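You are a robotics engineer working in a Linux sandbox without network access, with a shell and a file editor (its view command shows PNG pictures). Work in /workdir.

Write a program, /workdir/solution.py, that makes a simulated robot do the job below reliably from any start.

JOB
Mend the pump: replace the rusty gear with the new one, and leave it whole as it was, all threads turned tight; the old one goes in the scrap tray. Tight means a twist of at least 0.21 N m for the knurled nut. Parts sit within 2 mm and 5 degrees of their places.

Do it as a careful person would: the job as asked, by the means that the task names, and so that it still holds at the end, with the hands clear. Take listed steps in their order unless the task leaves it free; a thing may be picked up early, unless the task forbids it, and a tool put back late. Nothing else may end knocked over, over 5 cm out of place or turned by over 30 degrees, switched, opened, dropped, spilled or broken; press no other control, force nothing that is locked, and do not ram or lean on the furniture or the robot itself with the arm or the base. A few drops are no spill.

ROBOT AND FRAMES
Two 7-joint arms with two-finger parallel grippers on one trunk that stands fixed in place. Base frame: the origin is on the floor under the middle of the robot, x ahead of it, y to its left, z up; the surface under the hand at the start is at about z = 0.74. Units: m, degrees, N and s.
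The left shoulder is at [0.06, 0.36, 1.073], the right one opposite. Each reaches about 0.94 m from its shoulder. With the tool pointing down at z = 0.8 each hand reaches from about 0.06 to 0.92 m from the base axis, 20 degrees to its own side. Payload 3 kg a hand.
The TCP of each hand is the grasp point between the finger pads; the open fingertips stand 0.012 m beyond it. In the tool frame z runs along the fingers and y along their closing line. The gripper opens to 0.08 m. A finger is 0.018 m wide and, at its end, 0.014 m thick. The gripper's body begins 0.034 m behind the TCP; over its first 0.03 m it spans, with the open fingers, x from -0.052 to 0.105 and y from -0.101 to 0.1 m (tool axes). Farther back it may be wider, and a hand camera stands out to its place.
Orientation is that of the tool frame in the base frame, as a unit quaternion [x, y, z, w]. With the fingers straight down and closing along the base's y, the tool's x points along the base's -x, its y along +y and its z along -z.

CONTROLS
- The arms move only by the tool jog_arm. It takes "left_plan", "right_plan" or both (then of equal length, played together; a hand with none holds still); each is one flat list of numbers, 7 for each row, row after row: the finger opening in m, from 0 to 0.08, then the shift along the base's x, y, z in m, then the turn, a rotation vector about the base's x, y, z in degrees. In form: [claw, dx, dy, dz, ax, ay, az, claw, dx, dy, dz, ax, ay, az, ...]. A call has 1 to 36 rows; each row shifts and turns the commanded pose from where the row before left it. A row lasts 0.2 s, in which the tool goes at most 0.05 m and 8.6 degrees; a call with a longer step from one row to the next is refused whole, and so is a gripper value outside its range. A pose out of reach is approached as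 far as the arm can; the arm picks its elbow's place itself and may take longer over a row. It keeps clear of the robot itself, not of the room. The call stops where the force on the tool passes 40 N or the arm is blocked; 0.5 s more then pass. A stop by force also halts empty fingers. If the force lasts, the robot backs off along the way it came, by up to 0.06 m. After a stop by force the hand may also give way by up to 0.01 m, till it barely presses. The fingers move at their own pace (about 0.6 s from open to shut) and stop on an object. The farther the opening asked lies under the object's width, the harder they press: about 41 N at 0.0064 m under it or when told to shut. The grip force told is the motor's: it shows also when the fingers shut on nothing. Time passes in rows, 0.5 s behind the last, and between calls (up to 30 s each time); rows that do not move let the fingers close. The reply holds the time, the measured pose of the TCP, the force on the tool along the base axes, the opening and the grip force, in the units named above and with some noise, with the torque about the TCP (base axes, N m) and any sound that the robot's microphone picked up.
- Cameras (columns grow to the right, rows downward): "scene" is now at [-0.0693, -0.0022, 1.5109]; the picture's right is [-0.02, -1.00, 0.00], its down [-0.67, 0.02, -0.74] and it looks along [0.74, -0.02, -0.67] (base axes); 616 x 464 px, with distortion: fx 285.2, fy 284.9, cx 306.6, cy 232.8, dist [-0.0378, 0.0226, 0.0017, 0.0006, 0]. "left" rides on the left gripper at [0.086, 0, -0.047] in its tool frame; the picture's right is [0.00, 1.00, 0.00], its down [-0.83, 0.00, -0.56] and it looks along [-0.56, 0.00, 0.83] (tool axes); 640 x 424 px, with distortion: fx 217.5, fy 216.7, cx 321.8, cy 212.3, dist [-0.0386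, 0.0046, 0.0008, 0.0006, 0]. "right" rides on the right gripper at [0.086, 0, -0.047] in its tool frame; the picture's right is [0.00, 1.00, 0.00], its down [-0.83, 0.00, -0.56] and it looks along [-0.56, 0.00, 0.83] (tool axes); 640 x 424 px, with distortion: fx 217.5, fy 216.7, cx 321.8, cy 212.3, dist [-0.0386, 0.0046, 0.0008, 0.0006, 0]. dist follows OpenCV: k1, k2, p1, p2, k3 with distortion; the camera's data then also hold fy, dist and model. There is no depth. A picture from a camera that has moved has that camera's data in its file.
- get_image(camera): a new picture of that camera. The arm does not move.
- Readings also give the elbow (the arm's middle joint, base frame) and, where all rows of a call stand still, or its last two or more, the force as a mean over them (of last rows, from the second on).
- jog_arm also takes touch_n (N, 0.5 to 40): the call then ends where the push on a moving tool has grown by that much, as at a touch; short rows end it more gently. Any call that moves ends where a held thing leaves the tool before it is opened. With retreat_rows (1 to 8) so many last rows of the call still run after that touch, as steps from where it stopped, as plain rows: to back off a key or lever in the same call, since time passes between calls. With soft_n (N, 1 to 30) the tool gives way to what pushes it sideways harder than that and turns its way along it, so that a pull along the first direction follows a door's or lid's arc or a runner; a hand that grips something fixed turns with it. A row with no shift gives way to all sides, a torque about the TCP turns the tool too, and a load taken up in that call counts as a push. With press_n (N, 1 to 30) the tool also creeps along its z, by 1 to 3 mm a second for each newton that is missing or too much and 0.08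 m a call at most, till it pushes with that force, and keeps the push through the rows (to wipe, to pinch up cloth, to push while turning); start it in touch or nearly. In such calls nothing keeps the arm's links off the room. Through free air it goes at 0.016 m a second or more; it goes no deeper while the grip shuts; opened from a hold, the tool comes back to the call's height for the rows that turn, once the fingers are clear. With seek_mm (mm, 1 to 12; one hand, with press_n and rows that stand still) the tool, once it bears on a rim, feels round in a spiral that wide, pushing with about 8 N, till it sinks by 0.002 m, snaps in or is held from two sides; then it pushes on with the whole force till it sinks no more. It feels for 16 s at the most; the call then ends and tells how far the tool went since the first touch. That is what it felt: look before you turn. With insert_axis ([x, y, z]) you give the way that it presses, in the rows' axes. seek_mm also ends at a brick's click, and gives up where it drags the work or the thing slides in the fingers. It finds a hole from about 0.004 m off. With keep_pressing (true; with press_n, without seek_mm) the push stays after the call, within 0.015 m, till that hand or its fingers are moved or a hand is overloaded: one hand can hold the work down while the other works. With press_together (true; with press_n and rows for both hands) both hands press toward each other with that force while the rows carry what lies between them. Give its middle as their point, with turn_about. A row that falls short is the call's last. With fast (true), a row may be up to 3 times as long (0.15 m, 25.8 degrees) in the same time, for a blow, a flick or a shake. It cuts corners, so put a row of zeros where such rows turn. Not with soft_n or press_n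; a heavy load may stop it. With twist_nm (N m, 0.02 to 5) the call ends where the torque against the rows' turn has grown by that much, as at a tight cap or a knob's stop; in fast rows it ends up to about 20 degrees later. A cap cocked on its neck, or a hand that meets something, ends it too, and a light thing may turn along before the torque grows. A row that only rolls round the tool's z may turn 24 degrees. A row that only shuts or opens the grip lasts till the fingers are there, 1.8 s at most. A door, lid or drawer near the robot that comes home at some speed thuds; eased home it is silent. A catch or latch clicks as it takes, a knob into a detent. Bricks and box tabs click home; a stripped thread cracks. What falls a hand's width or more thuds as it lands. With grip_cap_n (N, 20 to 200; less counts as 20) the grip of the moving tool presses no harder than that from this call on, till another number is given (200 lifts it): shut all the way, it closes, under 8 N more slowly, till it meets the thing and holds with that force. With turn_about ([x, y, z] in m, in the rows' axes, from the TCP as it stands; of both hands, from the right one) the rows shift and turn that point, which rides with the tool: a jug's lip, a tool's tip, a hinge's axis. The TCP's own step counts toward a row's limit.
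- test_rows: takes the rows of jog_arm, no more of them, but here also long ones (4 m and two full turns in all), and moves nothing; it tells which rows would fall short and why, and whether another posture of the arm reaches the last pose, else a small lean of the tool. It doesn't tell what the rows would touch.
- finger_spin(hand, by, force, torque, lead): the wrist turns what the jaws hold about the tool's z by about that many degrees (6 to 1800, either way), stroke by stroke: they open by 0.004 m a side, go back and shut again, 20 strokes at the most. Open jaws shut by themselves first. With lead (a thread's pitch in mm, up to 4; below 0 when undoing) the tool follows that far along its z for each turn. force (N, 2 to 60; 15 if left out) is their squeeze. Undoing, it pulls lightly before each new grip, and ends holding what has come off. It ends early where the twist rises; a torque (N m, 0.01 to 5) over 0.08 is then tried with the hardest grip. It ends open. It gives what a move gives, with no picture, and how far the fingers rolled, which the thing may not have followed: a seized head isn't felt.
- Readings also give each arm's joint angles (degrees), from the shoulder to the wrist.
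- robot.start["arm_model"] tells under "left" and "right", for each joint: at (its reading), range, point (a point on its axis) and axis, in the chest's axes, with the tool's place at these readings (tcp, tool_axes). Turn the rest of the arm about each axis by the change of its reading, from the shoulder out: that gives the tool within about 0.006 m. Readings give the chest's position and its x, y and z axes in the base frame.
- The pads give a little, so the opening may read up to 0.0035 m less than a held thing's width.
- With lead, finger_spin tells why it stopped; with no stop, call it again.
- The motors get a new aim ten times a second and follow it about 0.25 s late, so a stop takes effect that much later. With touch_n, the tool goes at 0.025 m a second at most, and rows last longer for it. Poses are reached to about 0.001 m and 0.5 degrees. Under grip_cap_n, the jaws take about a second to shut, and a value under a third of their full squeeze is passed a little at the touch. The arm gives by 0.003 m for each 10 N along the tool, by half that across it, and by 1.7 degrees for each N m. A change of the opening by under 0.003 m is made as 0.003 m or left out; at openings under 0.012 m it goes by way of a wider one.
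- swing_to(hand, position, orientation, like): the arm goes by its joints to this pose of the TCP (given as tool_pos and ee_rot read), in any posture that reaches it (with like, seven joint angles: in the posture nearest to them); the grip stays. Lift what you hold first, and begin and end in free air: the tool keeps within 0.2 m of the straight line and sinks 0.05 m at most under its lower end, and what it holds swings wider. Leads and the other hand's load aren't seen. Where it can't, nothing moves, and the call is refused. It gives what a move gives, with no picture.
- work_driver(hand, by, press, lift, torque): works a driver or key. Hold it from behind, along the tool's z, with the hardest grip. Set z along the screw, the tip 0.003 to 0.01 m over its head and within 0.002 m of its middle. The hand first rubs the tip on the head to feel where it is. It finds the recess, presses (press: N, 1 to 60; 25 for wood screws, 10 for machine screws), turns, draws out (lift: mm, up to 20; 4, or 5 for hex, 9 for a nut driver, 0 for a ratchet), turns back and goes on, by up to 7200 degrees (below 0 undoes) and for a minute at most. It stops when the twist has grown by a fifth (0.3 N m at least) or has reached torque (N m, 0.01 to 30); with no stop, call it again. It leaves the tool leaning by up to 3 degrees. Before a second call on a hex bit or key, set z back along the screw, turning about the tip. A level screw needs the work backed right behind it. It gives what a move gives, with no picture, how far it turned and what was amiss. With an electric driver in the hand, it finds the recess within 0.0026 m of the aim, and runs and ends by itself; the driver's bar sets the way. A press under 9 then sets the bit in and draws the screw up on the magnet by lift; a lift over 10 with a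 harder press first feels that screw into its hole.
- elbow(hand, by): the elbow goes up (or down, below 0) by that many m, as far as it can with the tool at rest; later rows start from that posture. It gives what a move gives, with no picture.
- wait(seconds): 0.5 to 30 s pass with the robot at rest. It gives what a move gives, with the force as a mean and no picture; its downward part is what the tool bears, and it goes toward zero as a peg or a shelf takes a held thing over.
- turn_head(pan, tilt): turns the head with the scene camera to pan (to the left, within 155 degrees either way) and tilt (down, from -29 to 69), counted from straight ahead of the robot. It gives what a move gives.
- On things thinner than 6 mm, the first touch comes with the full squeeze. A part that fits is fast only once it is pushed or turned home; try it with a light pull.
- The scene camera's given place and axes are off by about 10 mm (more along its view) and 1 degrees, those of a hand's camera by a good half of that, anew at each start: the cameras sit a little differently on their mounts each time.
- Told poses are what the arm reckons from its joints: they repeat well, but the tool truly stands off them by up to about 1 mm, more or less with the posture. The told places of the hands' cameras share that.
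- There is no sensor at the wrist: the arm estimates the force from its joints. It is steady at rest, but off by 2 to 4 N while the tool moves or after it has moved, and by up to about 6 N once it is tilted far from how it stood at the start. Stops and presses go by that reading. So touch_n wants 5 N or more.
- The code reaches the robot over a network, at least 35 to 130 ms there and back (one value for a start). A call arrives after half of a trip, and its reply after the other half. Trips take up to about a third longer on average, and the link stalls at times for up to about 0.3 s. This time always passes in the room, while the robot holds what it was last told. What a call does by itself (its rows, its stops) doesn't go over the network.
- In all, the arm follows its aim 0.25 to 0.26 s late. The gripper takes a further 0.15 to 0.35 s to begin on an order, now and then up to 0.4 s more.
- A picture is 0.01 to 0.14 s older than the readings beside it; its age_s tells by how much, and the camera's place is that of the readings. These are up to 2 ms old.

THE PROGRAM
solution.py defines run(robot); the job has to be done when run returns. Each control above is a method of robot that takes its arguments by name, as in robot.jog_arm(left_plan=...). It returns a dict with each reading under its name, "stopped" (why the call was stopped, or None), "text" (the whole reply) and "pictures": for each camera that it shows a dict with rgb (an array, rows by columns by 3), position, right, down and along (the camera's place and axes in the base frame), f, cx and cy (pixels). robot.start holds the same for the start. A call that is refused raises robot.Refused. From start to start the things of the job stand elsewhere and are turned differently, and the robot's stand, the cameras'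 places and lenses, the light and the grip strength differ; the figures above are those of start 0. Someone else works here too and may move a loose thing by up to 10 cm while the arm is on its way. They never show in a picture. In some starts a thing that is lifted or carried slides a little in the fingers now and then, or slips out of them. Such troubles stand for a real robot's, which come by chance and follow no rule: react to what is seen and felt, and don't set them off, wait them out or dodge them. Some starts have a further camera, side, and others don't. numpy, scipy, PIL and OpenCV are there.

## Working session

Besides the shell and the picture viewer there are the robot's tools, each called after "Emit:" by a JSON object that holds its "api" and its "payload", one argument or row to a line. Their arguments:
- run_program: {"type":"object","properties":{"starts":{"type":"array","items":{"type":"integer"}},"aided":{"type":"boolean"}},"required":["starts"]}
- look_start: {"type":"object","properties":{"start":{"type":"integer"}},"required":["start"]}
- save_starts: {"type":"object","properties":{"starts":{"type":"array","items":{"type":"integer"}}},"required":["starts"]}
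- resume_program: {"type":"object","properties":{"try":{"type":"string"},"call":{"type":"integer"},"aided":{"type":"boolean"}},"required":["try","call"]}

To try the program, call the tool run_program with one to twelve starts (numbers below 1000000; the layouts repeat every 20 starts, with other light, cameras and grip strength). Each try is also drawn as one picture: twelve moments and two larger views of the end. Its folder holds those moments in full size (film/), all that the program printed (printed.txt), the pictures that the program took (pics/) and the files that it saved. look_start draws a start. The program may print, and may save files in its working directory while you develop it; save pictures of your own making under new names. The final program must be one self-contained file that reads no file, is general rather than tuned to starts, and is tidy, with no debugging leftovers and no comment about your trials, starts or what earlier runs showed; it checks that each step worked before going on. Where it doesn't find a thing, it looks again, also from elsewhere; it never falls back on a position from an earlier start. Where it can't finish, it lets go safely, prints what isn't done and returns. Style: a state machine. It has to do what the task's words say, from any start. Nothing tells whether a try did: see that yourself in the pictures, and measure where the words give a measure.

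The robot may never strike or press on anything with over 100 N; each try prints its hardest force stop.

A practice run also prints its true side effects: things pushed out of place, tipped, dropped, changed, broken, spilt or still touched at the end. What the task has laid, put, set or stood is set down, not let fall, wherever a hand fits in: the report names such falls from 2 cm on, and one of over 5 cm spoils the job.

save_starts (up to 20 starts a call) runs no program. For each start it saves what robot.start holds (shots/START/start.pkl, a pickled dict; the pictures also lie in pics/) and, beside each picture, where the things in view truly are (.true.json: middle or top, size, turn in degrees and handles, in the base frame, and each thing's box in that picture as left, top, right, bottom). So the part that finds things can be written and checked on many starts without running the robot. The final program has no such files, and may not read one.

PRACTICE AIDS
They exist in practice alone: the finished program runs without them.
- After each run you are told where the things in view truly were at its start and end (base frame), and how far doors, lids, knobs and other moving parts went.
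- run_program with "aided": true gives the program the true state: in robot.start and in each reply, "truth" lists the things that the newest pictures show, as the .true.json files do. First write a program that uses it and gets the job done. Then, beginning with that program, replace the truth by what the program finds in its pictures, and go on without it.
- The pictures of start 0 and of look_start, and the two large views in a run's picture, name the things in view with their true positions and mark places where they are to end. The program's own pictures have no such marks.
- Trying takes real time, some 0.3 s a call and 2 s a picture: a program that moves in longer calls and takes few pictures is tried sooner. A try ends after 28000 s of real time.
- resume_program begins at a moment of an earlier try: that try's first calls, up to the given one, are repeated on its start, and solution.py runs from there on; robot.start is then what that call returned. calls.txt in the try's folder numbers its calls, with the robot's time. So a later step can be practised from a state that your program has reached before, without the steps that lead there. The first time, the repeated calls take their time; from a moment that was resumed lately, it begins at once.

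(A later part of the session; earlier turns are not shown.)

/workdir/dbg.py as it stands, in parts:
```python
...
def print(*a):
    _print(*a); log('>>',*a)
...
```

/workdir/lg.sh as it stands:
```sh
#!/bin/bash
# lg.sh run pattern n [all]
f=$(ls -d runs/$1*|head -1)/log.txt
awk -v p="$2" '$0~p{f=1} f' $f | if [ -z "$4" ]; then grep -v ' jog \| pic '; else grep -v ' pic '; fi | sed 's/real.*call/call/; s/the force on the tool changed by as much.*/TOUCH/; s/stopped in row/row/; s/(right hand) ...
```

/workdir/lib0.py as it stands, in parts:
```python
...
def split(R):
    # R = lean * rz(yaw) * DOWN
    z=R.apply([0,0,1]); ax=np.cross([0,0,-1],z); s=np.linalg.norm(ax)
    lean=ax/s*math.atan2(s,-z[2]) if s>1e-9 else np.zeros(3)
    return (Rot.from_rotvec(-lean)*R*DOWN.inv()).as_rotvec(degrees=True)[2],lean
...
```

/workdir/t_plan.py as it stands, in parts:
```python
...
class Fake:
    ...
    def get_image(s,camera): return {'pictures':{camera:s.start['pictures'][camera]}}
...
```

```bash
cd /workdir; ./lg.sh 021_start14 '== SCREW far' 200 a | grep 'twist\|==\|>>' | head -32 | cut -c1-200; echo -----; ./lg.sh 021_start18 'takes the cover to its seat' 200 a | grep 'twist\|==\|>>\|load\|anchor\|touch_n\|confirm' | head -64 | cut -c1-215
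```

```text
 877.2 == SCREW far nut SEAT call 384
 888.3 jog r 47 {'twist_nm': 0.25} (730.2,-206.8,850.4) yaw -96.0 lean [0.1 0.1] gap 26.9 F [ 2.3 1.5 -2.4] err [ 0. 0.7 -0.4] elb 1.26 
 903.4 jog r 18 {'twist_nm': 0.4} (730.2,-207.6,848.5) yaw -96.3 lean [ 0.2 -0. ] gap 26.9 F [ 1. -0.1 2.1] err [-0.2 0.2 -0.5] elb 1.26 
 917.3 jog r 18 {'twist_nm': 0.4} (730.3,-207.1,848.4) yaw -96.3 lean [0.2 0.1] gap 27.2 F [-2.3 1.5 0.5] err [-0.1 0.7 0.5] elb 1.26 
 930.9 jog r 18 {'twist_nm': 0.4} (730.3,-207.0,847.2) yaw -96.3 lean [0.3 0.1] gap 27.2 F [-2.1 0.9 1.7] err [-0.1 0.8 0.4] elb 1.26 
 948.2 jog r 18 {'twist_nm': 0.4} (730.2,-207.7,845.5) yaw -96.0 lean [ 0.2 -0. ] gap 27.2 F [0. 0.5 0.9] err [-0.2 0.1 -0.3] elb 1.26 
 961.2 jog r 18 {'twist_nm': 0.4} (730.2,-207.0,844.1) yaw -96.3 lean [0.2 0.2] gap 27.5 F [1.9 2.4 2.6] err [-0.2 0.8 -0.6] elb 1.26 
 978.0 jog r 18 {'twist_nm': 0.4} (730.4,-207.2,843.5) yaw -96.0 lean [0.2 0.2] gap 27.5 F [-0.4 -0.6 2.3] err [-0. 0.6 -0.1] elb 1.26 
 987.8 jog r 48 {'twist_nm': 0.25} (730.5,-207.5,843.2) yaw 199.3 lean [0.2 0. ] gap 27.2 F [1.5 0. 1.6] err [0. 0. 0.] elb 1.22 STOP row 4 the torque grew by the amount asked; the commanded pose is n
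 995.0 == TIGHTEN far nut SEAT call 435
 997.4 jog r 63 {'twist_nm': 0.4} (730.5,-207.2,843.9) yaw 206.1 lean [ 0.1 -0.1] gap 27.2 F [ 0. -0.1 2.1] err [0. 0. 0.] elb 1.22 STOP row 5 the torque grew by the amount asked; the commanded pose i
1017.9 jog r 63 {'twist_nm': 0.4} (730.3,-207.8,843.1) yaw 92.4 lean [0.2 0. ] gap 27.2 F [ 0.1 -0.6 2. ] err [-0.1 -0. -0.1] elb 1.25 
1045.3 jog r 63 {'twist_nm': 0.4} (730.3,-207.8,843.5) yaw 92.3 lean [0.2 0. ] gap 27.2 F [-1.8 -1. 3.2] err [-0.1 -0. 0.8] elb 1.25 
1075.4 jog r 63 {'twist_nm': 0.4} (730.1,-208.0,843.3) yaw 92.4 lean [0.2 0. ] gap 27.2 F [ 0.5 -0.2 0.1] err [-0.3 -0.2 0.8] elb 1.25 
1086.3 >> Trouble in TIGHTEN: the far nut does not get tight
1086.3 == RECOVER far nut SEAT call 460
1086.3 == RELEASE far nut SEAT call 460
1088.7 == LOCATE far nut SEAT call 462
1095.2 == CHOOSE far nut SEAT call 466
1095.2 == PLAN far nut SEAT call 466
1095.2 >> The right hand takes the far nut to its seat.
1095.2 == GRASP far nut SEAT call 467
1106.3 == SCREW far nut SEAT call 474
1107.6 jog r 37 {'twist_nm': 0.25} (730.2,-207.5,842.9) yaw 133.1 lean [-0.9 0.3] gap 27.5 F [-1.6 -2.7 2.1] err [0. 0. 0.] elb 1.24 STOP row 3 the torque grew by the amount asked; the commanded pose 
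1113.4 == TIGHTEN far nut SEAT call 478
1114.7 jog r 63 {'twist_nm': 0.4} (730.5,-207.2,843.1) yaw 211.5 lean [-0.1 0.2] gap 27.2 F [ 1.1 -0.9 2.5] err [0. 0. 0.] elb 1.22 STOP row 3 the torque grew by the amount asked; the commanded pose i
1120.6 jog r 63 {'twist_nm': 0.4} (730.1,-207.5,842.2) yaw 211.0 lean [-0. 0.1] gap 27.9 F [ 0.5 -0.6 2. ] err [0. 0. 0.] elb 1.22 STOP row 4 the torque grew by the amount asked; the commanded pose is
1120.6 == RELEASE far nut SEAT call 483
1122.7 == LOCATE far nut SEAT call 485
1129.2 == CHOOSE far nut SEAT call 489
1129.2 == LOCATE shaft-side nut SEAT call 489
1139.2 == CHOOSE shaft-side nut SEAT call 493
-----
 753.2 >> The right hand takes the cover to its seat.
 753.2 == GRASP cover SEAT call 340
 756.5 anchor [ 0.8 -1.8 -0.2]
 756.5 confirm cover True (482.8,-239.0,740.0) tilt 0.0 yaw 90.3 0.71@0 | truth-est [-0.8 2. 0.7] tilt 0 yaw -90.0
 760.8 jog r 11 {'touch_n': 8} (482.4,-239.6,755.1) yaw 90.6 lean [-0.1 -0.1] gap 78.2 F [-1. 0.1 1.3] err [-0.3 -0.6 -0.4] elb 1.33 
 767.3 == LIFT cover SEAT call 350
 769.4 == CARRY cover SEAT call 351
 773.9 load cover grip change [0. 0. 0.] [0. 0. 0.] (629.8,-151.0,851.2) tilt 0.5 yaw 90.7 0.59@1 0.58@0 0.57@1 | truth-est [-0.7 2. 0.5] tilt 0 yaw -90.0 target-miss [-0.5 -0.1 49.2]
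 773.9 == LOWER cover SEAT call 353
 783.1 jog r 29 {'touch_n': 6} (630.6,-151.2,851.5) yaw 90.6 lean [ 0.1 -0.4] gap 57.2 F [-0.6 -1.8 -1.6] err [0. 0. 0.] elb 1.31 STOP row 11 TOUCH
 783.1 anchor [-0.6 0.2 0. ]
 783.1 load cover grip change [0. 0. 0.] [-0. -0. -0.] (630.1,-151.3,836.3) tilt 0.4 yaw 90.7 0.61@1 0.59@1 0.56@0 | truth-est [-0.1 2.3 0.3] tilt 0 yaw -90.0 target-miss [-0.1 -0.4 34.3]
 783.1 >> The cover stops 34.3 mm above its place.
 785.8 == LOWER cover SEAT call 361
 792.1 jog r 29 {'touch_n': 6} (630.8,-150.8,852.1) yaw 90.2 lean [0.2 0.1] gap 57.2 F [-1.6 -0.2 -0.2] err [0. 0. 0.] elb 1.31 STOP row 10 TOUCH
 792.1 load cover grip change [0. 0. 0.] [-0. -0. 0.] (630.8,-151.1,836.9) tilt 0.2 yaw 90.2 0.61@1 0.59@0 0.57@1 | truth-est [-0.8 2.1 0.7] tilt 1 yaw -91.0 target-miss [ 0.6 -0.2 34.9]
 792.1 >> The cover stops 34.9 mm above its place.
 794.8 == LOWER cover SEAT call 367
 800.1 jog r 29 {'touch_n': 6} (630.1,-151.5,850.9) yaw 90.6 lean [-0.3 0.2] gap 57.2 F [-1.9 -1.3 -0.6] err [0. 0. 0.] elb 1.31 STOP row 10 TOUCH
 800.1 load cover grip change [0. 0. 0.] [-0. -0. -0.] (630.1,-151.9,835.7) tilt 0.3 yaw 90.7 0.60@0 0.58@0 0.53@0 | truth-est [-0.1 1.8 0.9] tilt 0 yaw -90.0 target-miss [-0.2 -1.1 33.7]
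 800.1 >> The cover stops 33.7 mm above its place.
 803.0 == LOWER cover SEAT call 372
 807.6 jog r 29 {'touch_n': 6} (630.6,-150.0,852.7) yaw 90.1 lean [0.2 0.1] gap 57.2 F [-0.8 -0.8 -0.1] err [0. 0. 0.] elb 1.31 STOP row 11 TOUCH
 807.6 anchor [-0.3 0.1 -0.2]
 807.6 load cover grip change [0. 0. 0.] [-0. 0. 0.] (630.3,-150.1,837.3) tilt 0.2 yaw 90.2 0.59@1 0.58@1 0.55@0 | truth-est [-0.4 2.2 0.3] tilt 1 yaw -91.0 target-miss [ 0.1 0.7 35.4]
 807.6 >> The cover stops 35.4 mm above its place.
 810.3 == LOWER cover SEAT call 376
 818.4 jog r 29 {'touch_n': 6} (630.4,-150.8,851.7) yaw 90.1 lean [-0.3 -0.3] gap 57.4 F [-2.9 0.1 -1.9] err [0. 0. 0.] elb 1.31 STOP row 11 TOUCH
 818.4 anchor [0.1 1.2 0. ]
 818.4 load cover grip change [0. 0. 0.] [-0. 0. 0.] (630.5,-150.0,836.5) tilt 0.5 yaw 90.2 0.57@1 0.57@1 0.52@1 | truth-est [-0.5 0.9 0.2] tilt 0 yaw -91.0 target-miss [ 0.3 0.9 34.5]
 818.4 >> The cover stops 34.5 mm above its place.
 821.2 == LOWER cover SEAT call 384
 830.0 jog r 29 {'touch_n': 6} (630.6,-150.8,818.3) yaw 90.6 lean [0.1 0.2] gap 57.4 F [-0.8 -0.3 -1. ] err [0. 0. 0.] elb 1.3 STOP row 28 TOUCH
 830.0 anchor [-0.1 -0.2 -0.2]
 830.0 load cover grip change [0. 0. 0.] [-0. -0. -0.] (630.5,-151.3,802.9) tilt 0.1 yaw 90.7 0.66@1 0.63@0 0.60@0 | truth-est [-0.5 1.3 0.8] tilt 0 yaw -90.0 target-miss [ 0.3 -0.4 0.9]
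 830.0 == RELEASE cover SEAT call 388
 834.0 == LOCATE cover SEAT call 390
 839.0 anchor [0.2 0.3 0.4]
 844.2 anchor [-0. 0.4 0.1]
 844.2 == CHOOSE cover SEAT call 394
 844.2 == LOCATE far nut SEAT call 394
 854.6 == CHOOSE far nut SEAT call 398
 854.6 == PLAN far nut SEAT call 398
 854.6 >> The right hand takes the far nut to its seat.
 854.6 == GRASP far nut SEAT call 399
 858.3 confirm far nut True (456.8,-381.4,740.0) tilt 0.0 yaw -178.9 0.87@0 | truth-est [0.2 0.4 0.3] tilt 0 yaw -2.0
 862.7 jog r 12 {'touch_n': 8} (457.0,-380.8,765.8) yaw 74.9 lean [0.3 0.2] gap 39.2 F [-0.9 0.5 3.2] err [ 0.2 0.6 -0.7] elb 1.34 
 866.8 == LIFT far nut SEAT call 407
 868.7 == CARRY far nut SEAT call 408
 874.9 anchor [0.7 0.4 0.3]
 874.9 load far nut grip change [0. 0. 0.] [ 0. -0. -0.] (630.1,-207.9,841.0) tilt 0.1 yaw -44.8 0.83@0 0.83@0 0.83@0 | truth-est [-1.1 -0.1 -0.8] tilt 0 yaw 132.0 target-miss [-0.5 0.9 17. ]
 874.9 == LOWER far nut SEAT call 410
 880.8 jog r 13 {'touch_n': 6} (630.7,-208.3,851.5) yaw 209.1 lean [-0.2 0.2] gap 27.2 F [-0.8 0.6 3.2] err [0. 0. 0.] elb 1.3 STOP row 11 TOUCH
 880.8 anchor [-0.2 -0. 0.1]
 880.8 load far nut grip change [0. 0. 0.] [0. 0. 0.] (630.6,-208.3,825.1) tilt 0.1 yaw -44.9 0.73@0 0.73@0 0.73@0 | truth-est [-0.6 0.3 -0.9] tilt 0 yaw 129.0 target-miss [0.1 0.5 1.2]
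 880.8 == SCREW far nut SEAT call 414
 892.2 jog r 47 {'twist_nm': 0.25} (630.6,-207.9,850.5) yaw -93.6 lean [-0.2 -0.1] gap 27.2 F [ 3.4 3.2 -1.3] err [ 0.4 0.6 -0. ] elb 1.32 
 907.8 jog r 18 {'twist_nm': 0.4} (630.5,-208.5,849.5) yaw -93.8 lean [0. 0.2] gap 27.2 F [-1.8 2.3 0.9] err [-0.1 0.3 0. ] elb 1.32 
 920.5 jog r 18 {'twist_nm': 0.4} (630.3,-208.5,848.4) yaw -94.1 lean [-0.1 0.1] gap 27.2 F [1.2 4.9 1.6] err [-0.3 0.3 0. ] elb 1.32 
 936.6 jog r 18 {'twist_nm': 0.4} (630.2,-208.8,847.1) yaw -93.8 lean [0.2 0.1] gap 27.0 F [-1. 0.7 0.6] err [-0.4 0. -0.2] elb 1.31 
 952.7 jog r 18 {'twist_nm': 0.4} (630.6,-207.5,846.1) yaw -94.1 lean [0. 0.2] gap 27.4 F [-0.7 3.4 1.4] err [ 0. 1.3 -0.2] elb 1.31 
 970.8 jog r 18 {'twist_nm': 0.4} (630.5,-207.3,845.8) yaw -94.3 lean [ 0.2 -0. ] gap 27.4 F [-0.9 3.4 2.9] err [-0.1 1.5 0.6] elb 1.31 
 985.9 jog r 18 {'twist_nm': 0.4} (630.5,-208.0,844.5) yaw -94.1 lean [0. 0.2] gap 27.6 F [-0.8 4.8 1.7] err [-0.1 0.8 0.4] elb 1.31 
1000.5 jog r 48 {'twist_nm': 0.25} (630.5,-208.1,844.0) yaw 195.9 lean [-0.1 -0.2] gap 27.2 F [-4. 0.4 2.2] err [0. 0. 0.] elb 1.32 STOP row 5 the torque grew by the amount asked; the commanded pose is now the measu
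```

```bash
cd /workdir; ./lg.sh 021_start18 'SCREW far' 200 a | grep 'twist\|SCREW\|TIGH\|>>\|identify' | sed -n '9,50p' | cut -c1-150; echo; for r in 021_start13 021_start5 021_start9; do echo $r; ./lg.sh $r '== SCREW' 400 a | grep "twist_nm': 0.25\|jog r 63\|TIGH\|SCREW" | sed 's/lean.*gap/gap/; s/err.*elb//; s/the torque.*//' | cut -c1-120; done; ./lg.sh 021_start18 'FIND_PUMP' 1000 | grep 'pump (\|anchor' | head -40 | tr '\n' ';'
```

```text
 517.0 identify rusty gear 0.77 near [ 630.4 -170.6 786.4] (630.0,-170.3,759.1) tilt 0.1 yaw -90.2 0.77@0 0.2s | truth-est [-0.1 0.5 -0.5] tilt 0 yaw 
 529.3 identify tray 0.51 near [680.1 154.3 755. ] (681.5,149.2,740.0) tilt 0.0 yaw 89.6 0.51@0 0.2s | truth-est [-1.5 0.8 0. ] tilt 0 yaw -90.0 
 529.3 >> The right hand takes the rusty gear to the tray.
 586.8 identify rusty gear 0.75 near [681.6 119.4 771.7] (681.4,120.4,744.1) tilt 0.1 yaw -75.4 0.75@0 0.2s | truth-est [-0.6 1.7 -0.5] tilt 0 yaw -76
 605.4 identify tray 0.47 near [681.5 149.2 755. ] (681.2,149.2,740.0) tilt 0.0 yaw 90.5 0.47@0 0.47@0 0.47@0 0.5s | truth-est [-1.2 0.8 0. ] tilt 0 y
 618.4 identify tray 0.49 near [681.2 149.2 755. ] (681.2,149.3,740.0) tilt 0.0 yaw 90.4 0.49@0 0.49@0 0.49@0 1.1s | truth-est [-1.2 0.7 0. ] tilt 0 y
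 632.0 identify new gear 0.75 near [ 588.1 -366.6 767.4] (588.4,-366.9,739.8) tilt 0.1 yaw 39.9 0.75@0 0.2s | truth-est [-0.5 -0.2 -0.2] tilt 0 yaw -7

021_start13
 939.0 == SCREW far nut SEAT call 444
 946.2 jog r 48 {'twist_nm': 0.25} (679.6,-57.6,848.7) yaw 90.2 gap 27.3 F [ 1.1 -2.4 0.7]  1.26 STOP row 22 
1039.7 jog r 48 {'twist_nm': 0.25} (680.5,-57.5,842.8) yaw 221.9 gap 27.5 F [ 1.2 -0.5 1.1]  1.23 STOP row 3 
1045.3 == TIGHTEN far nut SEAT call 492
1062.5 jog r 63 {'twist_nm': 0.4} (679.9,-58.5,842.8) yaw 105.0 gap 27.3 F [ 0.1 -3.4 1.8]  1.25 
1088.9 jog r 63 {'twist_nm': 0.4} (679.7,-57.6,842.1) yaw 105.1 gap 27.3 F [ 0.6 -1. 1. ]  1.25 
1111.1 jog r 63 {'twist_nm': 0.4} (680.0,-58.6,841.6) yaw 105.2 gap 27.5 F [ 1. -3.8 1.9]  1.25 
1134.0 jog r 63 {'twist_nm': 0.4} (679.9,-58.4,841.6) yaw 105.0 gap 27.3 F [-4.1 -5.3 2.3]  1.25 
1142.0 >> Trouble in TIGHTEN: the far nut does not get tight
1167.6 == SCREW far nut SEAT call 535
1169.8 jog r 37 {'twist_nm': 0.25} (680.0,-57.4,842.4) yaw 126.0 gap 27.3 F [-0.5 -0.4 1.8]  1.25 STOP row 5 
1179.3 == TIGHTEN far nut SEAT call 543
1195.7 jog r 63 {'twist_nm': 0.4} (680.0,-57.8,842.5) yaw 105.8 gap 27.3 F [0.8 0.5 0.7]  1.25 
1208.6 jog r 63 {'twist_nm': 0.4} (680.2,-57.3,842.4) yaw 218.3 gap 27.5 F [0.8 0.4 0.4]  1.23 STOP row 6 
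1259.4 == SCREW shaft-side nut SEAT call 581
1275.2 jog r 47 {'twist_nm': 0.25} (680.0,58.5,848.8) yaw -75.0 gap 27.3 F [ 0.6 -2.7 -1.8]  1.18 
1376.0 jog r 48 {'twist_nm': 0.25} (680.1,58.4,841.4) yaw -75.0 gap 27.8 F [ 0.4 -1.5 -1.3]  1.18 
1388.0 jog r 48 {'twist_nm': 0.25} (680.4,59.0,842.6) yaw 219.4 gap 27.3 F [1.9 2.2 1.6]  1.2 STOP row 5 
1396.5 == TIGHTEN shaft-side nut SEAT call 633
1398.9 jog r 63 {'twist_nm': 0.4} (680.0,58.9,842.4) yaw 227.4 gap 27.5 F [-0.7 -1.1 2.4]  1.2 STOP row 5 
1407.2 jog r 63 {'twist_nm': 0.4} (679.9,58.6,841.7) yaw 223.9 gap 27.8 F [0.5 0.5 1.4]  1.2 STOP row 7 
021_start5
 814.9 == SCREW far nut SEAT call 387
 826.2 jog r 46 {'twist_nm': 0.25} (630.3,-157.8,849.2) yaw -89.4 gap 27.7 F [-1.2 -0.8 -2.3]  1.2 
 921.0 jog r 48 {'twist_nm': 0.25} (630.3,-158.1,842.7) yaw -89.4 gap 27.7 F [-0.8 -0.9 -0.9]  1.2 
 938.0 jog r 48 {'twist_nm': 0.25} (630.7,-157.9,842.8) yaw 202.1 gap 27.4 F [ 1.9 -0.5 2.2]  1.3 STOP row 5 
 944.5 == TIGHTEN far nut SEAT call 434
 945.8 jog r 63 {'twist_nm': 0.4} (630.0,-158.5,842.2) yaw 217.9 gap 27.7 F [ 0.3 -2.8 1.1]  1.31 STOP row 3 
 955.1 jog r 63 {'twist_nm': 0.4} (630.9,-157.7,843.1) yaw 217.3 gap 27.3 F [-0.6 -0.1 1.7]  1.31 STOP row 4 
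1002.0 == SCREW shaft-side nut SEAT call 472
1013.2 jog r 47 {'twist_nm': 0.25} (630.1,-42.4,849.8) yaw -79.4 gap 27.4 F [-0.1 -0.4 2.1]  1.18 
1118.9 jog r 48 {'twist_nm': 0.25} (630.3,-42.2,842.5) yaw -79.1 gap 27.9 F [-1.9 -0.4 0.2]  1.17 
1129.9 jog r 48 {'twist_nm': 0.25} (629.7,-42.6,842.8) yaw 219.8 gap 28.0 F [-0.9 0.1 0.5]  1.28 STOP row 4 
1135.2 == TIGHTEN shaft-side nut SEAT call 523
1138.4 jog r 63 {'twist_nm': 0.4} (630.2,-42.2,843.2) yaw 221.5 gap 27.4 F [-0.7 0.2 0.8]  1.28 STOP row 6 
1144.7 jog r 63 {'twist_nm': 0.4} (630.0,-42.1,842.4) yaw 225.8 gap 28.0 F [-0.4 -2.4 2.6]  1.28 STOP row 4 
021_start9
 795.4 == SCREW far nut SEAT call 367
 806.9 jog r 46 {'twist_nm': 0.25} (630.5,-256.5,850.1) yaw -99.2 gap 27.2 F [ 3.7 -1.2 -3.7]  1.31 
 906.3 jog r 48 {'twist_nm': 0.25} (630.1,-257.5,843.0) yaw 181.0 gap 27.9 F [-0.5 0.4 -0.3]  1.32 STOP row 6 
 912.0 == TIGHTEN far nut SEAT call 408
 914.6 jog r 63 {'twist_nm': 0.4} (630.6,-257.5,843.5) yaw 201.2 gap 27.0 F [-1.9 -0.9 0.2]  1.32 STOP row 6 
 925.8 jog r 63 {'twist_nm': 0.4} (630.7,-257.6,843.6) yaw 195.7 gap 27.2 F [ 0.7 -0.9 0.3]  1.32 STOP row 9 
 977.8 == SCREW shaft-side nut SEAT call 446
 989.9 jog r 46 {'twist_nm': 0.25} (630.1,-142.5,848.6) yaw -87.7 gap 27.7 F [ 0.1 -0.3 -2.8]  1.29 
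1077.4 jog r 48 {'twist_nm': 0.25} (629.9,-141.8,843.3) yaw -87.5 gap 27.9 F [ 0. -0.6 -1.9]  1.28 
1092.3 jog r 48 {'twist_nm': 0.25} (630.1,-141.8,843.5) yaw 147.4 gap 27.8 F [-0.6 -1.2 -0.1]  1.31 STOP row 13 
1098.3 == TIGHTEN shaft-side nut SEAT call 483
1112.4 jog r 63 {'twist_nm': 0.4} (630.2,-141.8,842.4) yaw 100.1 gap 27.9 F [ 0.4 -1.5 1.8]  1.31 
1137.3 jog r 63 {'twist_nm': 0.4} (630.0,-141.6,841.9) yaw 100.2 gap 27.9 F [ 0. -0.6 -3.1]  1.31 
1149.6 jog r 63 {'twist_nm': 0.4} (629.9,-141.8,842.2) yaw 204.0 gap 27.7 F [ 1.6 -2.1 0.6]  1.31 STOP row 10 
 56.9 pump (630.2,-150.9,740.0) tilt 0.0 yaw 90.3 ('right', array([-0.2, 2.3, 5.2]), array([0., 0., 0.]), array([-2.5, -1.6], dtype=float32), 1.0) ('left', array([ 2.9, 5.4, -0.7]), array([-0.1, -0.6, -0.2]), array([-1.7; 85.3 anchor [-0.6 0. -0.1]; 90.5 anchor [0.1 0.3 0.3]; 245.7 anchor [0.8 0.3 0.1]; 250.9 anchor [-0.3 -0.4 -0.1]; 255.7 anchor [-0. -0.3 -0.1]; 409.3 anchor [-0.5 0.4 -0.6]; 414.5 anchor [0.1 0.1 0.4]; 417.9 anchor [-0. -0.6 -0.1]; 433.4 anchor [ 0.9 -1.3 -0. ]; 460.4 anchor [-1. 1.9 -0.2]; 465.6 anchor [0.1 0. 0.3]; 468.8 anchor [ 0. -0.6 -0.2]; 506.9 anchor [-0.6 -0.5 -0.2]; 511.9 anchor [0.6 1.1 0.6]; 517.0 anchor [ 0.3 -0.3 -0. ]; 537.1 anchor [ 0.8 -0.3 -0.2]; 653.6 anchor [-0.4 -0.1 0.1]; 668.2 anchor [-0. -0.4 -0.3]; 679.3 anchor [0.2 0.6 0.5]; 684.6 anchor [-0.4 -0.1 -0.2]; 696.1 anchor [-0.7 -1.1 -0.2]; 699.5 anchor [ 0.7 0.1 -0.4]; 715.2 anchor [ 0.2 0.9 -0.1]; 728.4 anchor [-0.3 -0.4 0.6]; 737.3 anchor [0.2 0.6 0.1]; 742.5 anchor [-0.3 0. -0. ]; 756.5 anchor [ 0.8 -1.8 -0.2]; 783.1 anchor [-0.6 0.2 0. ]; 807.6 anchor [-0.3 0.1 -0.2]; 818.4 anchor [0.1 1.2 0. ]; 830.0 anchor [-0.1 -0.2 -0.2]; 839.0 anchor [0.2 0.3 0.4]; 844.2 anchor [-0. 0.4 0.1]; 874.9 anchor [0.7 0.4 0.3]; 880.8 anchor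 [-0.2 -0. 0.1];1041.0 anchor [ 0.1 -0.4 -0.5];1045.4 anchor [-0. -0.4 -0.1];1049.9 anchor [-0.2 0.1 0.3];1180.7 anchor [-0.2 0.6 -0.4];
```

```bash
cd /workdir; ./lg.sh 021_start18 '== SCREW far' 400 a | grep "twist_nm\|TIGH\|SCREW\|>>\|identify" | sed 's/lean.*gap/gap/; s/err.*elb//; s/the torque.*//' | cut -c1-150 | head -44; cat runs/021_start18/printed.txt | tail -3; ./lg.sh 021_start14 '== TIGHTEN far' 16 a | cut -c1-170
```

```text
 880.8 == SCREW far nut SEAT call 414
 892.2 jog r 47 {'twist_nm': 0.25} (630.6,-207.9,850.5) yaw -93.6 gap 27.2 F [ 3.4 3.2 -1.3]  1.32 
 907.8 jog r 18 {'twist_nm': 0.4} (630.5,-208.5,849.5) yaw -93.8 gap 27.2 F [-1.8 2.3 0.9]  1.32 
 920.5 jog r 18 {'twist_nm': 0.4} (630.3,-208.5,848.4) yaw -94.1 gap 27.2 F [1.2 4.9 1.6]  1.32 
 936.6 jog r 18 {'twist_nm': 0.4} (630.2,-208.8,847.1) yaw -93.8 gap 27.0 F [-1. 0.7 0.6]  1.31 
 952.7 jog r 18 {'twist_nm': 0.4} (630.6,-207.5,846.1) yaw -94.1 gap 27.4 F [-0.7 3.4 1.4]  1.31 
 970.8 jog r 18 {'twist_nm': 0.4} (630.5,-207.3,845.8) yaw -94.3 gap 27.4 F [-0.9 3.4 2.9]  1.31 
 985.9 jog r 18 {'twist_nm': 0.4} (630.5,-208.0,844.5) yaw -94.1 gap 27.6 F [-0.8 4.8 1.7]  1.31 
1000.5 jog r 48 {'twist_nm': 0.25} (630.5,-208.1,844.0) yaw 195.9 gap 27.2 F [-4. 0.4 2.2]  1.32 STOP row 5 
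1011.3 jog r 48 {'twist_nm': 0.25} (630.7,-207.9,843.7) yaw 210.7 gap 27.0 F [ 1.1 -1.3 2.6]  1.31 STOP row 3 
1020.4 jog r 48 {'twist_nm': 0.25} (630.4,-208.5,844.3) yaw 212.8 gap 27.2 F [-0.2 2.2 1.8]  1.31 STOP row 2 
1029.9 jog r 48 {'twist_nm': 0.25} (630.0,-208.3,843.9) yaw 210.6 gap 27.2 F [-1.5 0.1 1.8]  1.31 STOP row 3 
1035.9 >> Trouble in SCREW: the far nut does not run down
1045.4 identify far nut 0.84 near [ 630.5 -208.8 833.3] (630.6,-208.2,815.8) tilt 0.4 yaw -60.3 0.84@0 0.1s | truth-est [-0.5 0.3 0.4] tilt 0 yaw 124.
1045.4 >> The right hand takes the far nut to its seat.
1058.1 == UNSCREW far nut SEAT call 505
1186.0 == SCREW far nut SEAT call 559
1197.4 jog r 47 {'twist_nm': 0.25} (630.4,-207.6,849.9) yaw -94.1 gap 27.2 F [ 4.6 1.6 -3.5]  1.32 
1214.1 jog r 18 {'twist_nm': 0.4} (630.6,-208.0,849.2) yaw -94.6 gap 27.2 F [1.2 5. 1.9]  1.32 
1232.0 jog r 18 {'twist_nm': 0.4} (630.5,-208.2,847.7) yaw -94.5 gap 27.2 F [-1.4 4.2 0.7]  1.32 
1246.5 jog r 18 {'twist_nm': 0.4} (630.4,-207.9,846.8) yaw -94.5 gap 27.2 F [ 0.5 3.4 -0.2]  1.32 
1261.0 jog r 18 {'twist_nm': 0.4} (630.2,-208.5,845.5) yaw -94.6 gap 27.2 F [1.4 3.4 1.6]  1.32 
1276.0 jog r 18 {'twist_nm': 0.4} (630.4,-207.7,844.5) yaw -94.2 gap 27.6 F [-4.9 3.5 2. ]  1.31 
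1291.8 jog r 18 {'twist_nm': 0.4} (630.4,-208.0,843.6) yaw -94.3 gap 27.6 F [-0.5 4.8 0.5]  1.31 
1307.5 jog r 48 {'twist_nm': 0.25} (630.4,-208.2,843.2) yaw 189.8 gap 27.4 F [ 0.6 -0.4 -0.4]  1.31 STOP row 6 
1314.3 == TIGHTEN far nut SEAT call 612
1318.2 jog r 63 {'twist_nm': 0.4} (630.2,-208.5,843.5) yaw 203.7 gap 27.2 F [ 0.9 -0.5 1.7]  1.31 STOP row 7 
1328.1 jog r 63 {'twist_nm': 0.4} (630.3,-208.5,843.0) yaw 203.0 gap 27.2 F [-1.4 -1.1 2.3]  1.31 STOP row 8 
1338.8 identify far nut 0.83 near [ 630.5 -208.8 832.8] (630.5,-208.6,816.0) tilt 0.3 yaw -22.7 0.83@0 0.1s | truth-est [-0.5 0.5 0.2] tilt 0 yaw -180
1348.7 identify shaft-side nut 0.76 near [ 483.2 -453.3 755.7] (484.2,-453.9,739.3) tilt 0.9 yaw 179.8 0.76@1 0.1s | truth-est [-0.2 -0.3 1. ] tilt 0 
1348.7 >> The right hand takes the shaft-side nut to its seat.
1377.6 == SCREW shaft-side nut SEAT call 644
1389.2 jog r 46 {'twist_nm': 0.25} (629.1,-91.5,849.7) yaw -83.7 gap 27.6 F [ 3.5 4. -3.3]  1.3 
1405.9 jog r 18 {'twist_nm': 0.4} (629.4,-91.9,848.1) yaw -83.8 gap 27.2 F [-1.7 2.9 2.6]  1.3 
1421.3 jog r 18 {'twist_nm': 0.4} (629.5,-91.7,846.9) yaw -83.7 gap 27.2 F [-3.2 3.1 1.3]  1.29 
1436.4 jog r 18 {'twist_nm': 0.4} (629.4,-92.3,846.6) yaw -83.5 gap 27.0 F [-4.7 0.9 1.4]  1.29 
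1450.6 jog r 18 {'twist_nm': 0.4} (629.5,-92.1,844.7) yaw -83.5 gap 27.2 F [-2.5 2.6 1.9]  1.29 
1466.5 jog r 18 {'twist_nm': 0.4} (629.4,-92.5,844.2) yaw -83.5 gap 27.2 F [-3.3 1.4 1.4]  1.29 
1491.1 jog r 48 {'twist_nm': 0.25} (629.2,-92.3,843.5) yaw -83.2 gap 27.4 F [ 0.1 -1.5 -3.6]  1.29 
1505.7 jog r 48 {'twist_nm': 0.25} (630.1,-92.1,842.6) yaw 201.8 gap 27.6 F [0.1 0.6 1.6]  1.29 STOP row 6 
1520.2 == TIGHTEN shaft-side nut SEAT call 697
1523.1 jog r 63 {'twist_nm': 0.4} (629.5,-92.4,842.9) yaw 216.7 gap 27.2 F [ 0.7 0.1 -0.1]  1.29 STOP row 6 
1532.5 jog r 63 {'twist_nm': 0.4} (629.7,-92.2,842.8) yaw 214.9 gap 27.2 F [-3.1 -0.3 3. ]  1.29 STOP row 7 
1542.5 identify shaft-side nut 0.77 near [629.9 -92.9 832.2] (629.7,-92.8,816.1) tilt 0.6 yaw -50.5 0.77@1 0.1s | truth-est [0.2 0.7 0.2] tilt 0 yaw 1
The right hand takes the far nut to its seat.
The right hand takes the shaft-side nut to its seat.
Done: the new gear is in, the pump is whole and tight, the rusty gear is in the tray.
 995.0 == TIGHTEN far nut SEAT call 435
 997.4 jog r 63 {'twist_nm': 0.4} (730.5,-207.2,843.9) yaw 206.1 lean [ 0.1 -0.1] gap 27.2 F [ 0. -0.1 2.1] err [0. 0. 0.] elb 1.22 STOP row 5 the torque grew by the amou
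 998.6 jog r 1 (730.5,-207.2,843.9) yaw 206.1 lean [ 0.1 -0.1] gap 39.1 F [ 0.3 -0.3 1.7] err [0. 0. 0.] elb 1.22 
1000.9 jog r 9 (730.5,-207.9,843.2) yaw 211.7 lean [ 0. -0.1] gap 39.1 F [ 1.8 -0.2 2.7] err [ 0.1 -0.1 -0.4] elb 1.22 
1002.6 jog r 2 (730.3,-207.6,843.2) yaw 211.7 lean [ 0. -0.1] gap 27.2 F [ 0.3 -0.2 3. ] err [-0.1 0.2 -0.4] elb 1.22 
1017.9 jog r 63 {'twist_nm': 0.4} (730.3,-207.8,843.1) yaw 92.4 lean [0.2 0. ] gap 27.2 F [ 0.1 -0.6 2. ] err [-0.1 -0. -0.1] elb 1.25 
1019.0 jog r 1 (730.3,-207.8,843.2) yaw 91.8 lean [0.2 0. ] gap 39.1 F [-0.7 -0.1 1.9] err [-0.1 -0. 0. ] elb 1.25 
1023.0 jog r 17 (730.6,-208.0,843.5) yaw 211.9 lean [-0.2 -0.1] gap 39.1 F [ 0.3 -0.2 1.9] err [ 0.2 -0.2 0.3] elb 1.22 
1024.8 jog r 2 (730.4,-207.6,843.6) yaw 211.9 lean [-0.1 -0. ] gap 26.9 F [-0.4 -0.2 2.2] err [-0. 0.2 0.4] elb 1.22 
1045.3 jog r 63 {'twist_nm': 0.4} (730.3,-207.8,843.5) yaw 92.3 lean [0.2 0. ] gap 27.2 F [-1.8 -1. 3.2] err [-0.1 -0. 0.8] elb 1.25 
1047.0 jog r 2 (730.3,-207.7,843.6) yaw 92.4 lean [0.2 0. ] gap 27.2 F [-2.3 -0.9 2. ] err [0. 0.1 0.1] elb 1.25 
1048.9 jog r 1 (730.2,-207.7,844.1) yaw 92.4 lean [0.2 0. ] gap 39.1 F [-0.5 -0.2 1.5] err [-0.1 0.1 0.6] elb 1.25 
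1052.7 jog r 16 (730.5,-207.9,843.2) yaw 211.7 lean [-0.2 -0.1] gap 39.1 F [ 1.2 -0.5 2.9] err [ 0.1 -0.1 0.5] elb 1.22 
1054.5 jog r 2 (730.2,-207.4,843.2) yaw 211.8 lean [-0.1 -0. ] gap 27.2 F [1.2 2.4 2.6] err [-0.2 0.4 0.5] elb 1.22 
1075.4 jog r 63 {'twist_nm': 0.4} (730.1,-208.0,843.3) yaw 92.4 lean [0.2 0. ] gap 27.2 F [ 0.5 -0.2 0.1] err [-0.3 -0.2 0.8] elb 1.25 
1076.4 jog r 2 (730.1,-208.0,843.4) yaw 92.4 lean [0.2 0. ] gap 27.2 F [2. 0. 0.1] err [0. 0. 0.1] elb 1.25 
```

```bash
cd /workdir; sed -n '433,440p' runs/021_start14/calls.txt | tr '\n' ';'; grep -n '^ *9[89][0-9]\.' runs/021_start14/log.txt | cut -c1-150; cat > solution.py <<'P'
import numpy as np
def run(robot):
    h='right'; 
    def show(tag,r):
        n=[t for t in r.get('truth',[]) if t['name']=='knurled nut' and 'centre' in t]
        n=min(n,key=lambda t:np.linalg.norm(np.array(t['centre'])-r[h+'_tool_pos'])) if n else {}
        print(tag,'q7',r[h+'_joint angles'][6],'Tz',r[h+'_wrist_torque'][2],'grip',r[h+'_gripper_force'],'gap',r[h+'_finger_gap'],'nut',n.get('yaw'),n.get('centre',[0,0,0])[2],(r.get('stopped') or '')[:17])
    show('pic',robot.get_image(camera=h))
    for k in range(3): show('w',robot.wait(seconds=1))
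    for k in range(9):
        show('t',robot.jog_arm(right_plan=[0,0,0,0,0,0,-2]*2)); show('   w',robot.wait(seconds=1))
    show('pic',robot.get_image(camera=h))
    show('open',robot.jog_arm(right_plan=[0.039,0,0,0,0,0,0]*2)); show('   w',robot.wait(seconds=1))
    show('on',robot.jog_arm(right_plan=[0.039,0,0,0,0,0,-2]*3)); show('   w',robot.wait(seconds=1))
    show('back',robot.jog_arm(right_plan=[0.039,0,0,0,0,0,7]*6)); show('   w',robot.wait(seconds=1))
    show('shut',robot.jog_arm(right_plan=[0.0275,0,0,0,0,0,0]+[0]*7)); show('   w',robot.wait(seconds=1))
    for k in range(3):
        show('t',robot.jog_arm(right_plan=[0,0,0,0,0,0,-2]*8)); show('   w',robot.wait(seconds=1))
    show('pic',robot.get_image(camera=h))
P
```

```text
433 992.4 s jog_arm;434 993.2 s jog_arm;435 995.0 s jog_arm;436 997.4 s jog_arm;437 998.6 s jog_arm;438 1000.9 s jog_arm;439 1002.6 s jog_arm;440 1011.9 s jog_arm;624: 984.7    jog r 26  (730.6,-208.0,843.1) yaw 211.7 lean [0.3 0.2] gap 39.4 F [ 0.8 -1.4  2.3] err [ 0.2 -0.2 -0.5] elb 1.22 
625: 986.4    jog r 2  (730.3,-207.5,843.2) yaw 211.8 lean [0.3 0.2] gap 27.2 F [-0.2 -0.4  2.6] err [-0.1  0.3 -0.4] elb 1.22 
626: 987.8    jog r 48 {'twist_nm': 0.25} (730.5,-207.5,843.2) yaw 199.3 lean [0.2 0. ] gap 27.2 F [1.5 0.  1.6] err [0. 0. 0.] elb 1.22 STOP stopped 
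627: 988.9    jog r 1  (730.5,-207.6,843.2) yaw 199.9 lean [ 0.2 -0.1] gap 39.4 F [ 1.2 -0.3  1.7] err [ 0.  -0.1  0. ] elb 1.22 
628: 991.7    jog r 11  (730.2,-208.2,843.5) yaw 211.9 lean [0.2 0.1] gap 39.4 F [ 1.7 -0.5  2.9] err [-0.2 -0.4 -0.1] elb 1.22 
629: 992.4    jog r 1  (730.5,-207.1,843.7) yaw 211.9 lean [0.2 0.1] gap 39.4 F [1.5 0.3 2.6] err [0.1 0.7 0.1] elb 1.22 
630: 993.2    jog r 1  (730.3,-208.0,843.9) yaw 211.9 lean [0.2 0.1] gap 39.4 F [ 1.3 -0.1  1.9] err [-0.1 -0.2  0.3] elb 1.22 
631: 995.0    jog r 2  (730.0,-207.5,844.0) yaw 212.0 lean [0.2 0.1] gap 27.2 F [-3.   1.   2.5] err [-0.4  0.3  0.4] elb 1.22 
632: 995.0 == TIGHTEN far nut SEAT real 932 cpu 69 call 435
633: 997.4    jog r 63 {'twist_nm': 0.4} (730.5,-207.2,843.9) yaw 206.1 lean [ 0.1 -0.1] gap 27.2 F [ 0.  -0.1  2.1] err [0. 0. 0.] elb 1.22 STOP stop
634: 998.6    jog r 1  (730.5,-207.2,843.9) yaw 206.1 lean [ 0.1 -0.1] gap 39.1 F [ 0.3 -0.3  1.7] err [0. 0. 0.] elb 1.22 
```

Emit:
{"api": "resume_program", "payload": {
  "try": "021_start14",
  "call": 435,
  "aided": true
}}

```text
start 14: the program crashed; ended at 995 s after 1 calls; force stops 0; side effects: gp nut1 is still touched; picture: runs/023_start14/film.png
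truly, at the start (base frame, m): drive gear middle [0.73, -0.131, 0.798], turned -90.0 degrees; new gear middle [0.718, -0.348, 0.767], turned -40.0 degrees; wear plate middle [0.73, -0.15, 0.798], turned -90.0 degrees; pump cover middle [0.73, -0.15, 0.813], turned -90.0 degrees; knurled nut middle [0.73, -0.092, 0.832], turned -90.0 degrees; knurled nut middle [0.73, -0.208, 0.832], turned -90.0 degrees; scrap top [0.78, 0.15, 0.744], turned -90.0 degrees; scrap tray middle [0.78, 0.15, 0.755], turned -90.0 degrees
truly, at the end (base frame, m): drive gear middle [0.73, -0.131, 0.799], turned -90.0 degrees; new gear middle [0.73, -0.17, 0.787], turned -7.0 degrees; wear plate middle [0.73, -0.15, 0.798], turned -90.0 degrees; pump cover middle [0.73, -0.15, 0.813], turned -90.0 degrees; knurled nut middle [0.583, -0.452, 0.756], turned -124.0 degrees; knurled nut middle [0.73, -0.208, 0.832], turned -170.0 degrees; rusty gear middle [0.763, 0.119, 0.771], turned 165.0 degrees; scrap top [0.78, 0.15, 0.744], turned -90.0 degrees; gear block middle [0.79, -0.39, 0.752], turned -90.0 degrees; gear pump leaflet middle [0.998, -0.244, 0.873], turned -101.0 degrees; scrap tray middle [0.78, 0.15, 0.755], turned -90.0 degrees
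Traceback (most recent call last):
  File "solution.py", line 8, in run
    show('pic',robot.get_image(camera=h))
    ~~~~^^^^^^^^^^^^^^^^^^^^^^^^^^^^^^^^^
  File "solution.py", line 6, in show
    n=min(n,key=lambda t:np.linalg.norm(np.array(t['centre'])-r[h+'_tool_pos'])) if n else {}
      ~~~^^^^^^^^^^^^^^^^^^^^^^^^^^^^^^^^^^^^^^^^^^^^^^^^^^^^^^^^^^^^^^^^^^^^^^^
  File "solution.py", line 6, in <lambda>
    n=min(n,key=lambda t:np.linalg.norm(np.array(t['centre'])-r[h+'_tool_pos'])) if n else {}
                                                              ~^^^^^^^^^^^^^^^
KeyError: 'right_tool_pos'
```

```bash
cd /workdir; python3 - <<'P'
s=open('solution.py').read()
s=s.replace("show('pic',robot.get_image(camera=h))","robot.get_image(camera=h); show('pic',robot.wait(seconds=0.5))")
open('solution.py','w').write(s)
P
```

```text
(no output)
```

Emit:
{"api": "resume_program", "payload": {
  "try": "021_start14",
  "call": 435,
  "aided": true
}}

```text
start 14: the program ran to its end; ended at 1049 s after 41 calls; force stops 0; side effects: gp nut1 is still touched; picture: runs/024_start14/film.png
truly, at the start (base frame, m): drive gear middle [0.73, -0.131, 0.798], turned -90.0 degrees; new gear middle [0.718, -0.348, 0.767], turned -40.0 degrees; wear plate middle [0.73, -0.15, 0.798], turned -90.0 degrees; pump cover middle [0.73, -0.15, 0.813], turned -90.0 degrees; knurled nut middle [0.73, -0.092, 0.832], turned -90.0 degrees; knurled nut middle [0.73, -0.208, 0.832], turned -90.0 degrees; scrap top [0.78, 0.15, 0.744], turned -90.0 degrees; scrap tray middle [0.78, 0.15, 0.755], turned -90.0 degrees
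truly, at the end (base frame, m): drive gear middle [0.73, -0.131, 0.799], turned -90.0 degrees; wear plate middle [0.73, -0.15, 0.798], turned -90.0 degrees; pump cover middle [0.73, -0.15, 0.813], turned -90.0 degrees; knurled nut middle [0.583, -0.452, 0.756], turned -124.0 degrees; knurled nut middle [0.73, -0.208, 0.832], turned -177.0 degrees; rusty gear middle [0.763, 0.119, 0.771], turned 165.0 degrees; scrap top [0.78, 0.15, 0.744], turned -90.0 degrees; gear block middle [0.79, -0.39, 0.752], turned -90.0 degrees; gear pump leaflet middle [0.998, -0.244, 0.873], turned -101.0 degrees; scrap tray middle [0.78, 0.15, 0.755], turned -90.0 degrees
pic q7 -175.9 Tz -0.14 grip 41.3 gap 0.0272 nut -170.0 0.832 
w q7 -175.9 Tz 0.04 grip 41.0 gap 0.0272 nut -170.0 0.832 
w q7 -175.9 Tz 0.15 grip 41.5 gap 0.0272 nut -170.0 0.832 
w q7 -175.9 Tz 0.24 grip 40.9 gap 0.0272 nut -170.0 0.832 
t q7 -172.9 Tz 0.36 grip 41.0 gap 0.0272 nut -172.0 0.832 
   w q7 -172.5 Tz 0.01 grip 41.2 gap 0.0272 nut -172.0 0.832 
t q7 -168.9 Tz 0.31 grip 40.4 gap 0.0269 nut -174.0 0.832 
   w q7 -168.6 Tz 0.31 grip 40.4 gap 0.0269 nut -174.0 0.832 
t q7 -164.9 Tz 0.16 grip 40.4 gap 0.0269 nut -174.0 0.832 
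   w q7 -164.7 Tz 0.29 grip 40.1 gap 0.0269 nut -174.0 0.832 
t q7 -161.4 Tz 0.3 grip 41.4 gap 0.0272 nut -175.0 0.832 
   w q7 -161.2 Tz 0.11 grip 41.7 gap 0.0272 nut -175.0 0.832 
t q7 -157.8 Tz 0.39 grip 42.1 gap 0.0275 nut -175.0 0.832 
   w q7 -157.5 Tz 0.22 grip 41.5 gap 0.0275 nut -175.0 0.832 
t q7 -154.3 Tz 0.49 grip 42.4 gap 0.0275 nut -175.0 0.832 
   w q7 -154.0 Tz 0.29 grip 41.4 gap 0.0275 nut -176.0 0.832 
t q7 -150.5 Tz 0.38 grip 41.9 gap 0.0275 nut -176.0 0.832 
   w q7 -150.2 Tz 0.32 grip 41.4 gap 0.0275 nut -176.0 0.832 
t q7 -146.4 Tz 0.21 grip 41.6 gap 0.0275 nut -176.0 0.832 
   w q7 -146.1 Tz -0.01 grip 41.7 gap 0.0275 nut -176.0 0.832 
t q7 -143.1 Tz 0.31 grip 42.1 gap 0.0275 nut -176.0 0.832 
   w q7 -142.7 Tz 0.27 grip 41.8 gap 0.0275 nut -176.0 0.832 
pic q7 -142.6 Tz -0.07 grip 41.6 gap 0.0272 nut -176.0 0.832 
open q7 -142.6 Tz 0.06 grip 0.1 gap 0.0394 nut -176.0 0.832 
   w q7 -142.6 Tz 0.06 grip 0.1 gap 0.0394 nut -176.0 0.832 
on q7 -137.3 Tz 0.01 grip 0.1 gap 0.0394 nut -176.0 0.832 
   w q7 -137.3 Tz 0.01 grip 0.0 gap 0.0394 nut -176.0 0.832 
back q7 -176.2 Tz -0.04 grip 0.0 gap 0.0394 nut -176.0 0.832 
   w q7 -176.0 Tz -0.02 grip 0.0 gap 0.0394 nut -176.0 0.832 
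shut q7 -176.0 Tz 0.09 grip 41.0 gap 0.0272 nut -176.0 0.832 
   w q7 -176.0 Tz 0.14 grip 40.5 gap 0.0272 nut -176.0 0.832 
t q7 -161.1 Tz 0.35 grip 41.2 gap 0.0272 nut -176.0 0.832 
   w q7 -160.9 Tz 0.18 grip 40.8 gap 0.0272 nut -176.0 0.832 
t q7 -146.4 Tz 0.28 grip 42.0 gap 0.0275 nut -177.0 0.832 
   w q7 -146.0 Tz -0.02 grip 42.1 gap 0.0275 nut -177.0 0.832 
t q7 -131.5 Tz 0.04 grip 40.0 gap 0.0269 nut -177.0 0.832 
   w q7 -131.2 Tz -0.14 grip 40.4 gap 0.0269 nut -177.0 0.832 
pic q7 -131.2 Tz -0.05 grip 39.8 gap 0.0269 nut -177.0 0.832
```

```bash
cd /workdir; cat > /tmp/hd.py <<'P'
import numpy as np
def run(robot):
    h='right'; robot.get_image(camera=h)
    def nut(r):
        n=[t for t in r.get('truth',[]) if t['name']=='knurled nut' and 'centre' in t]
        return min(n,key=lambda t:np.linalg.norm(np.array(t['centre'])-r[h+'_tool_pos'])) if n else {}
    def show(tag,r,k=0):
        T=[robot.wait(seconds=0.5)[h+'_wrist_torque'][2] for _ in range(k)]
        print(tag,'q7',r[h+'_joint angles'][6],'pos',np.round(np.array(r[h+'_tool_pos'])*1e3,1),'Tz',r[h+'_wrist_torque'][2],f'mean {np.mean(T):.2f} sd {np.std(T):.2f}' if k else '','grip',r[h+'_gripper_force'],'gap',r[h+'_finger_gap'],'nut',nut(r).get('yaw'),(r.get('stopped') or '')[:17])
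    def jog(*rows,**k): return robot.jog_arm(right_plan=[float(x) for r in rows for x in r],**k)
    def row(c,a=0,x=0,y=0,z=0): return [c,x/1e3,y/1e3,z/1e3,0,0,a]
P
cat /tmp/hd.py > solution.py; cat >> solution.py <<'P'
    show('0',robot.wait(seconds=0.5),6)
    show('t',jog(*[row(0,-2)]*15),6)
    for dz in (-1.5,-1.5,-1.5):
        jog(row(0.039)); jog(*[row(0.039,6,z=dz/5)]*5); show(f'shut {dz}',jog(row(0.0275),row(0)),6)
        show('t',jog(*[row(0,-2)]*15),6)
    jog(row(0.039)); jog(*[row(0.039,6,z=0.6)]*5)
    for tq in (0.3,0.6):
        r=robot.finger_spin(hand=h,by=60,force=60,torque=tq,lead=1.25); show('spin',r); print([l for l in r['text'].split('\n') if ':' not in l[:26] or 'spin' in l or 'roll' in l or 'stop' in l])
P
```

```text
(no output)
```

Emit:
{"api": "resume_program", "payload": {
  "try": "021_start14",
  "call": 435,
  "aided": true
}}

```text
start 14: the program ran to its end; ended at 1096 s after 67 calls; force stops 0; side effects: none; picture: runs/025_start14/film.png
truly, at the start (base frame, m): drive gear middle [0.73, -0.131, 0.798], turned -90.0 degrees; new gear middle [0.718, -0.348, 0.767], turned -40.0 degrees; wear plate middle [0.73, -0.15, 0.798], turned -90.0 degrees; pump cover middle [0.73, -0.15, 0.813], turned -90.0 degrees; knurled nut middle [0.73, -0.092, 0.832], turned -90.0 degrees; knurled nut middle [0.73, -0.208, 0.832], turned -90.0 degrees; scrap top [0.78, 0.15, 0.744], turned -90.0 degrees; scrap tray middle [0.78, 0.15, 0.755], turned -90.0 degrees
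truly, at the end (base frame, m): drive gear middle [0.73, -0.131, 0.799], turned -90.0 degrees; wear plate middle [0.73, -0.15, 0.798], turned -90.0 degrees; pump cover middle [0.73, -0.15, 0.813], turned -90.0 degrees; knurled nut middle [0.583, -0.452, 0.756], turned -124.0 degrees; knurled nut middle [0.73, -0.208, 0.832], turned 167.0 degrees; rusty gear middle [0.763, 0.119, 0.771], turned 165.0 degrees; scrap top [0.78, 0.15, 0.744], turned -90.0 degrees; gear block middle [0.79, -0.39, 0.752], turned -90.0 degrees; gear pump leaflet middle [0.998, -0.244, 0.873], turned -101.0 degrees; scrap tray middle [0.78, 0.15, 0.755], turned -90.0 degrees
0 q7 -175.9 pos [ 730.1 -208.   843.6] Tz -0.14 mean 0.08 sd 0.14 grip 41.3 gap 0.0272 nut -170.0 
t q7 -148.4 pos [ 730.3 -207.8  843.6] Tz 0.13 mean 0.01 sd 0.12 grip 41.9 gap 0.0275 nut -175.0 
shut -1.5 q7 -176.2 pos [ 730.5 -207.9  842.5] Tz -0.05 mean -0.29 sd 0.15 grip 41.5 gap 0.0275 nut -175.0 
t q7 -148.8 pos [ 730.4 -208.   842.5] Tz 0.21 mean 0.03 sd 0.15 grip 42.3 gap 0.0275 nut -176.0 
shut -1.5 q7 -175.7 pos [ 730.1 -208.   840.2] Tz -0.18 mean -0.02 sd 0.20 grip 42.4 gap 0.0279 nut -176.0 
t q7 -149.0 pos [ 730.6 -207.8  840.3] Tz 0.61 mean 0.10 sd 0.29 grip 42.0 gap 0.0279 nut 171.0 
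shut -1.5 q7 -176.1 pos [ 730.1 -207.9  838.7] Tz 0.36 mean 0.15 sd 0.39 grip 42.2 gap 0.0275 nut 171.0 
t q7 -148.7 pos [ 730.4 -207.8  838.7] Tz 0.55 mean 0.16 sd 0.24 grip 41.9 gap 0.0279 nut 169.0 
spin q7 -173.7 pos [ 730.7 -207.4  841.8] Tz -0.06  grip 0.0 gap 0.0439 nut 170.0 the twist at the 
['fingers rolled: 1.0', 'stopped: the twist at the wrist rose to the torque asked for']
spin q7 -120.4 pos [ 729.1 -207.6  842.3] Tz 0.11  grip 0.0 gap 0.0428 nut 167.0 
['fingers rolled: 60.0']
```

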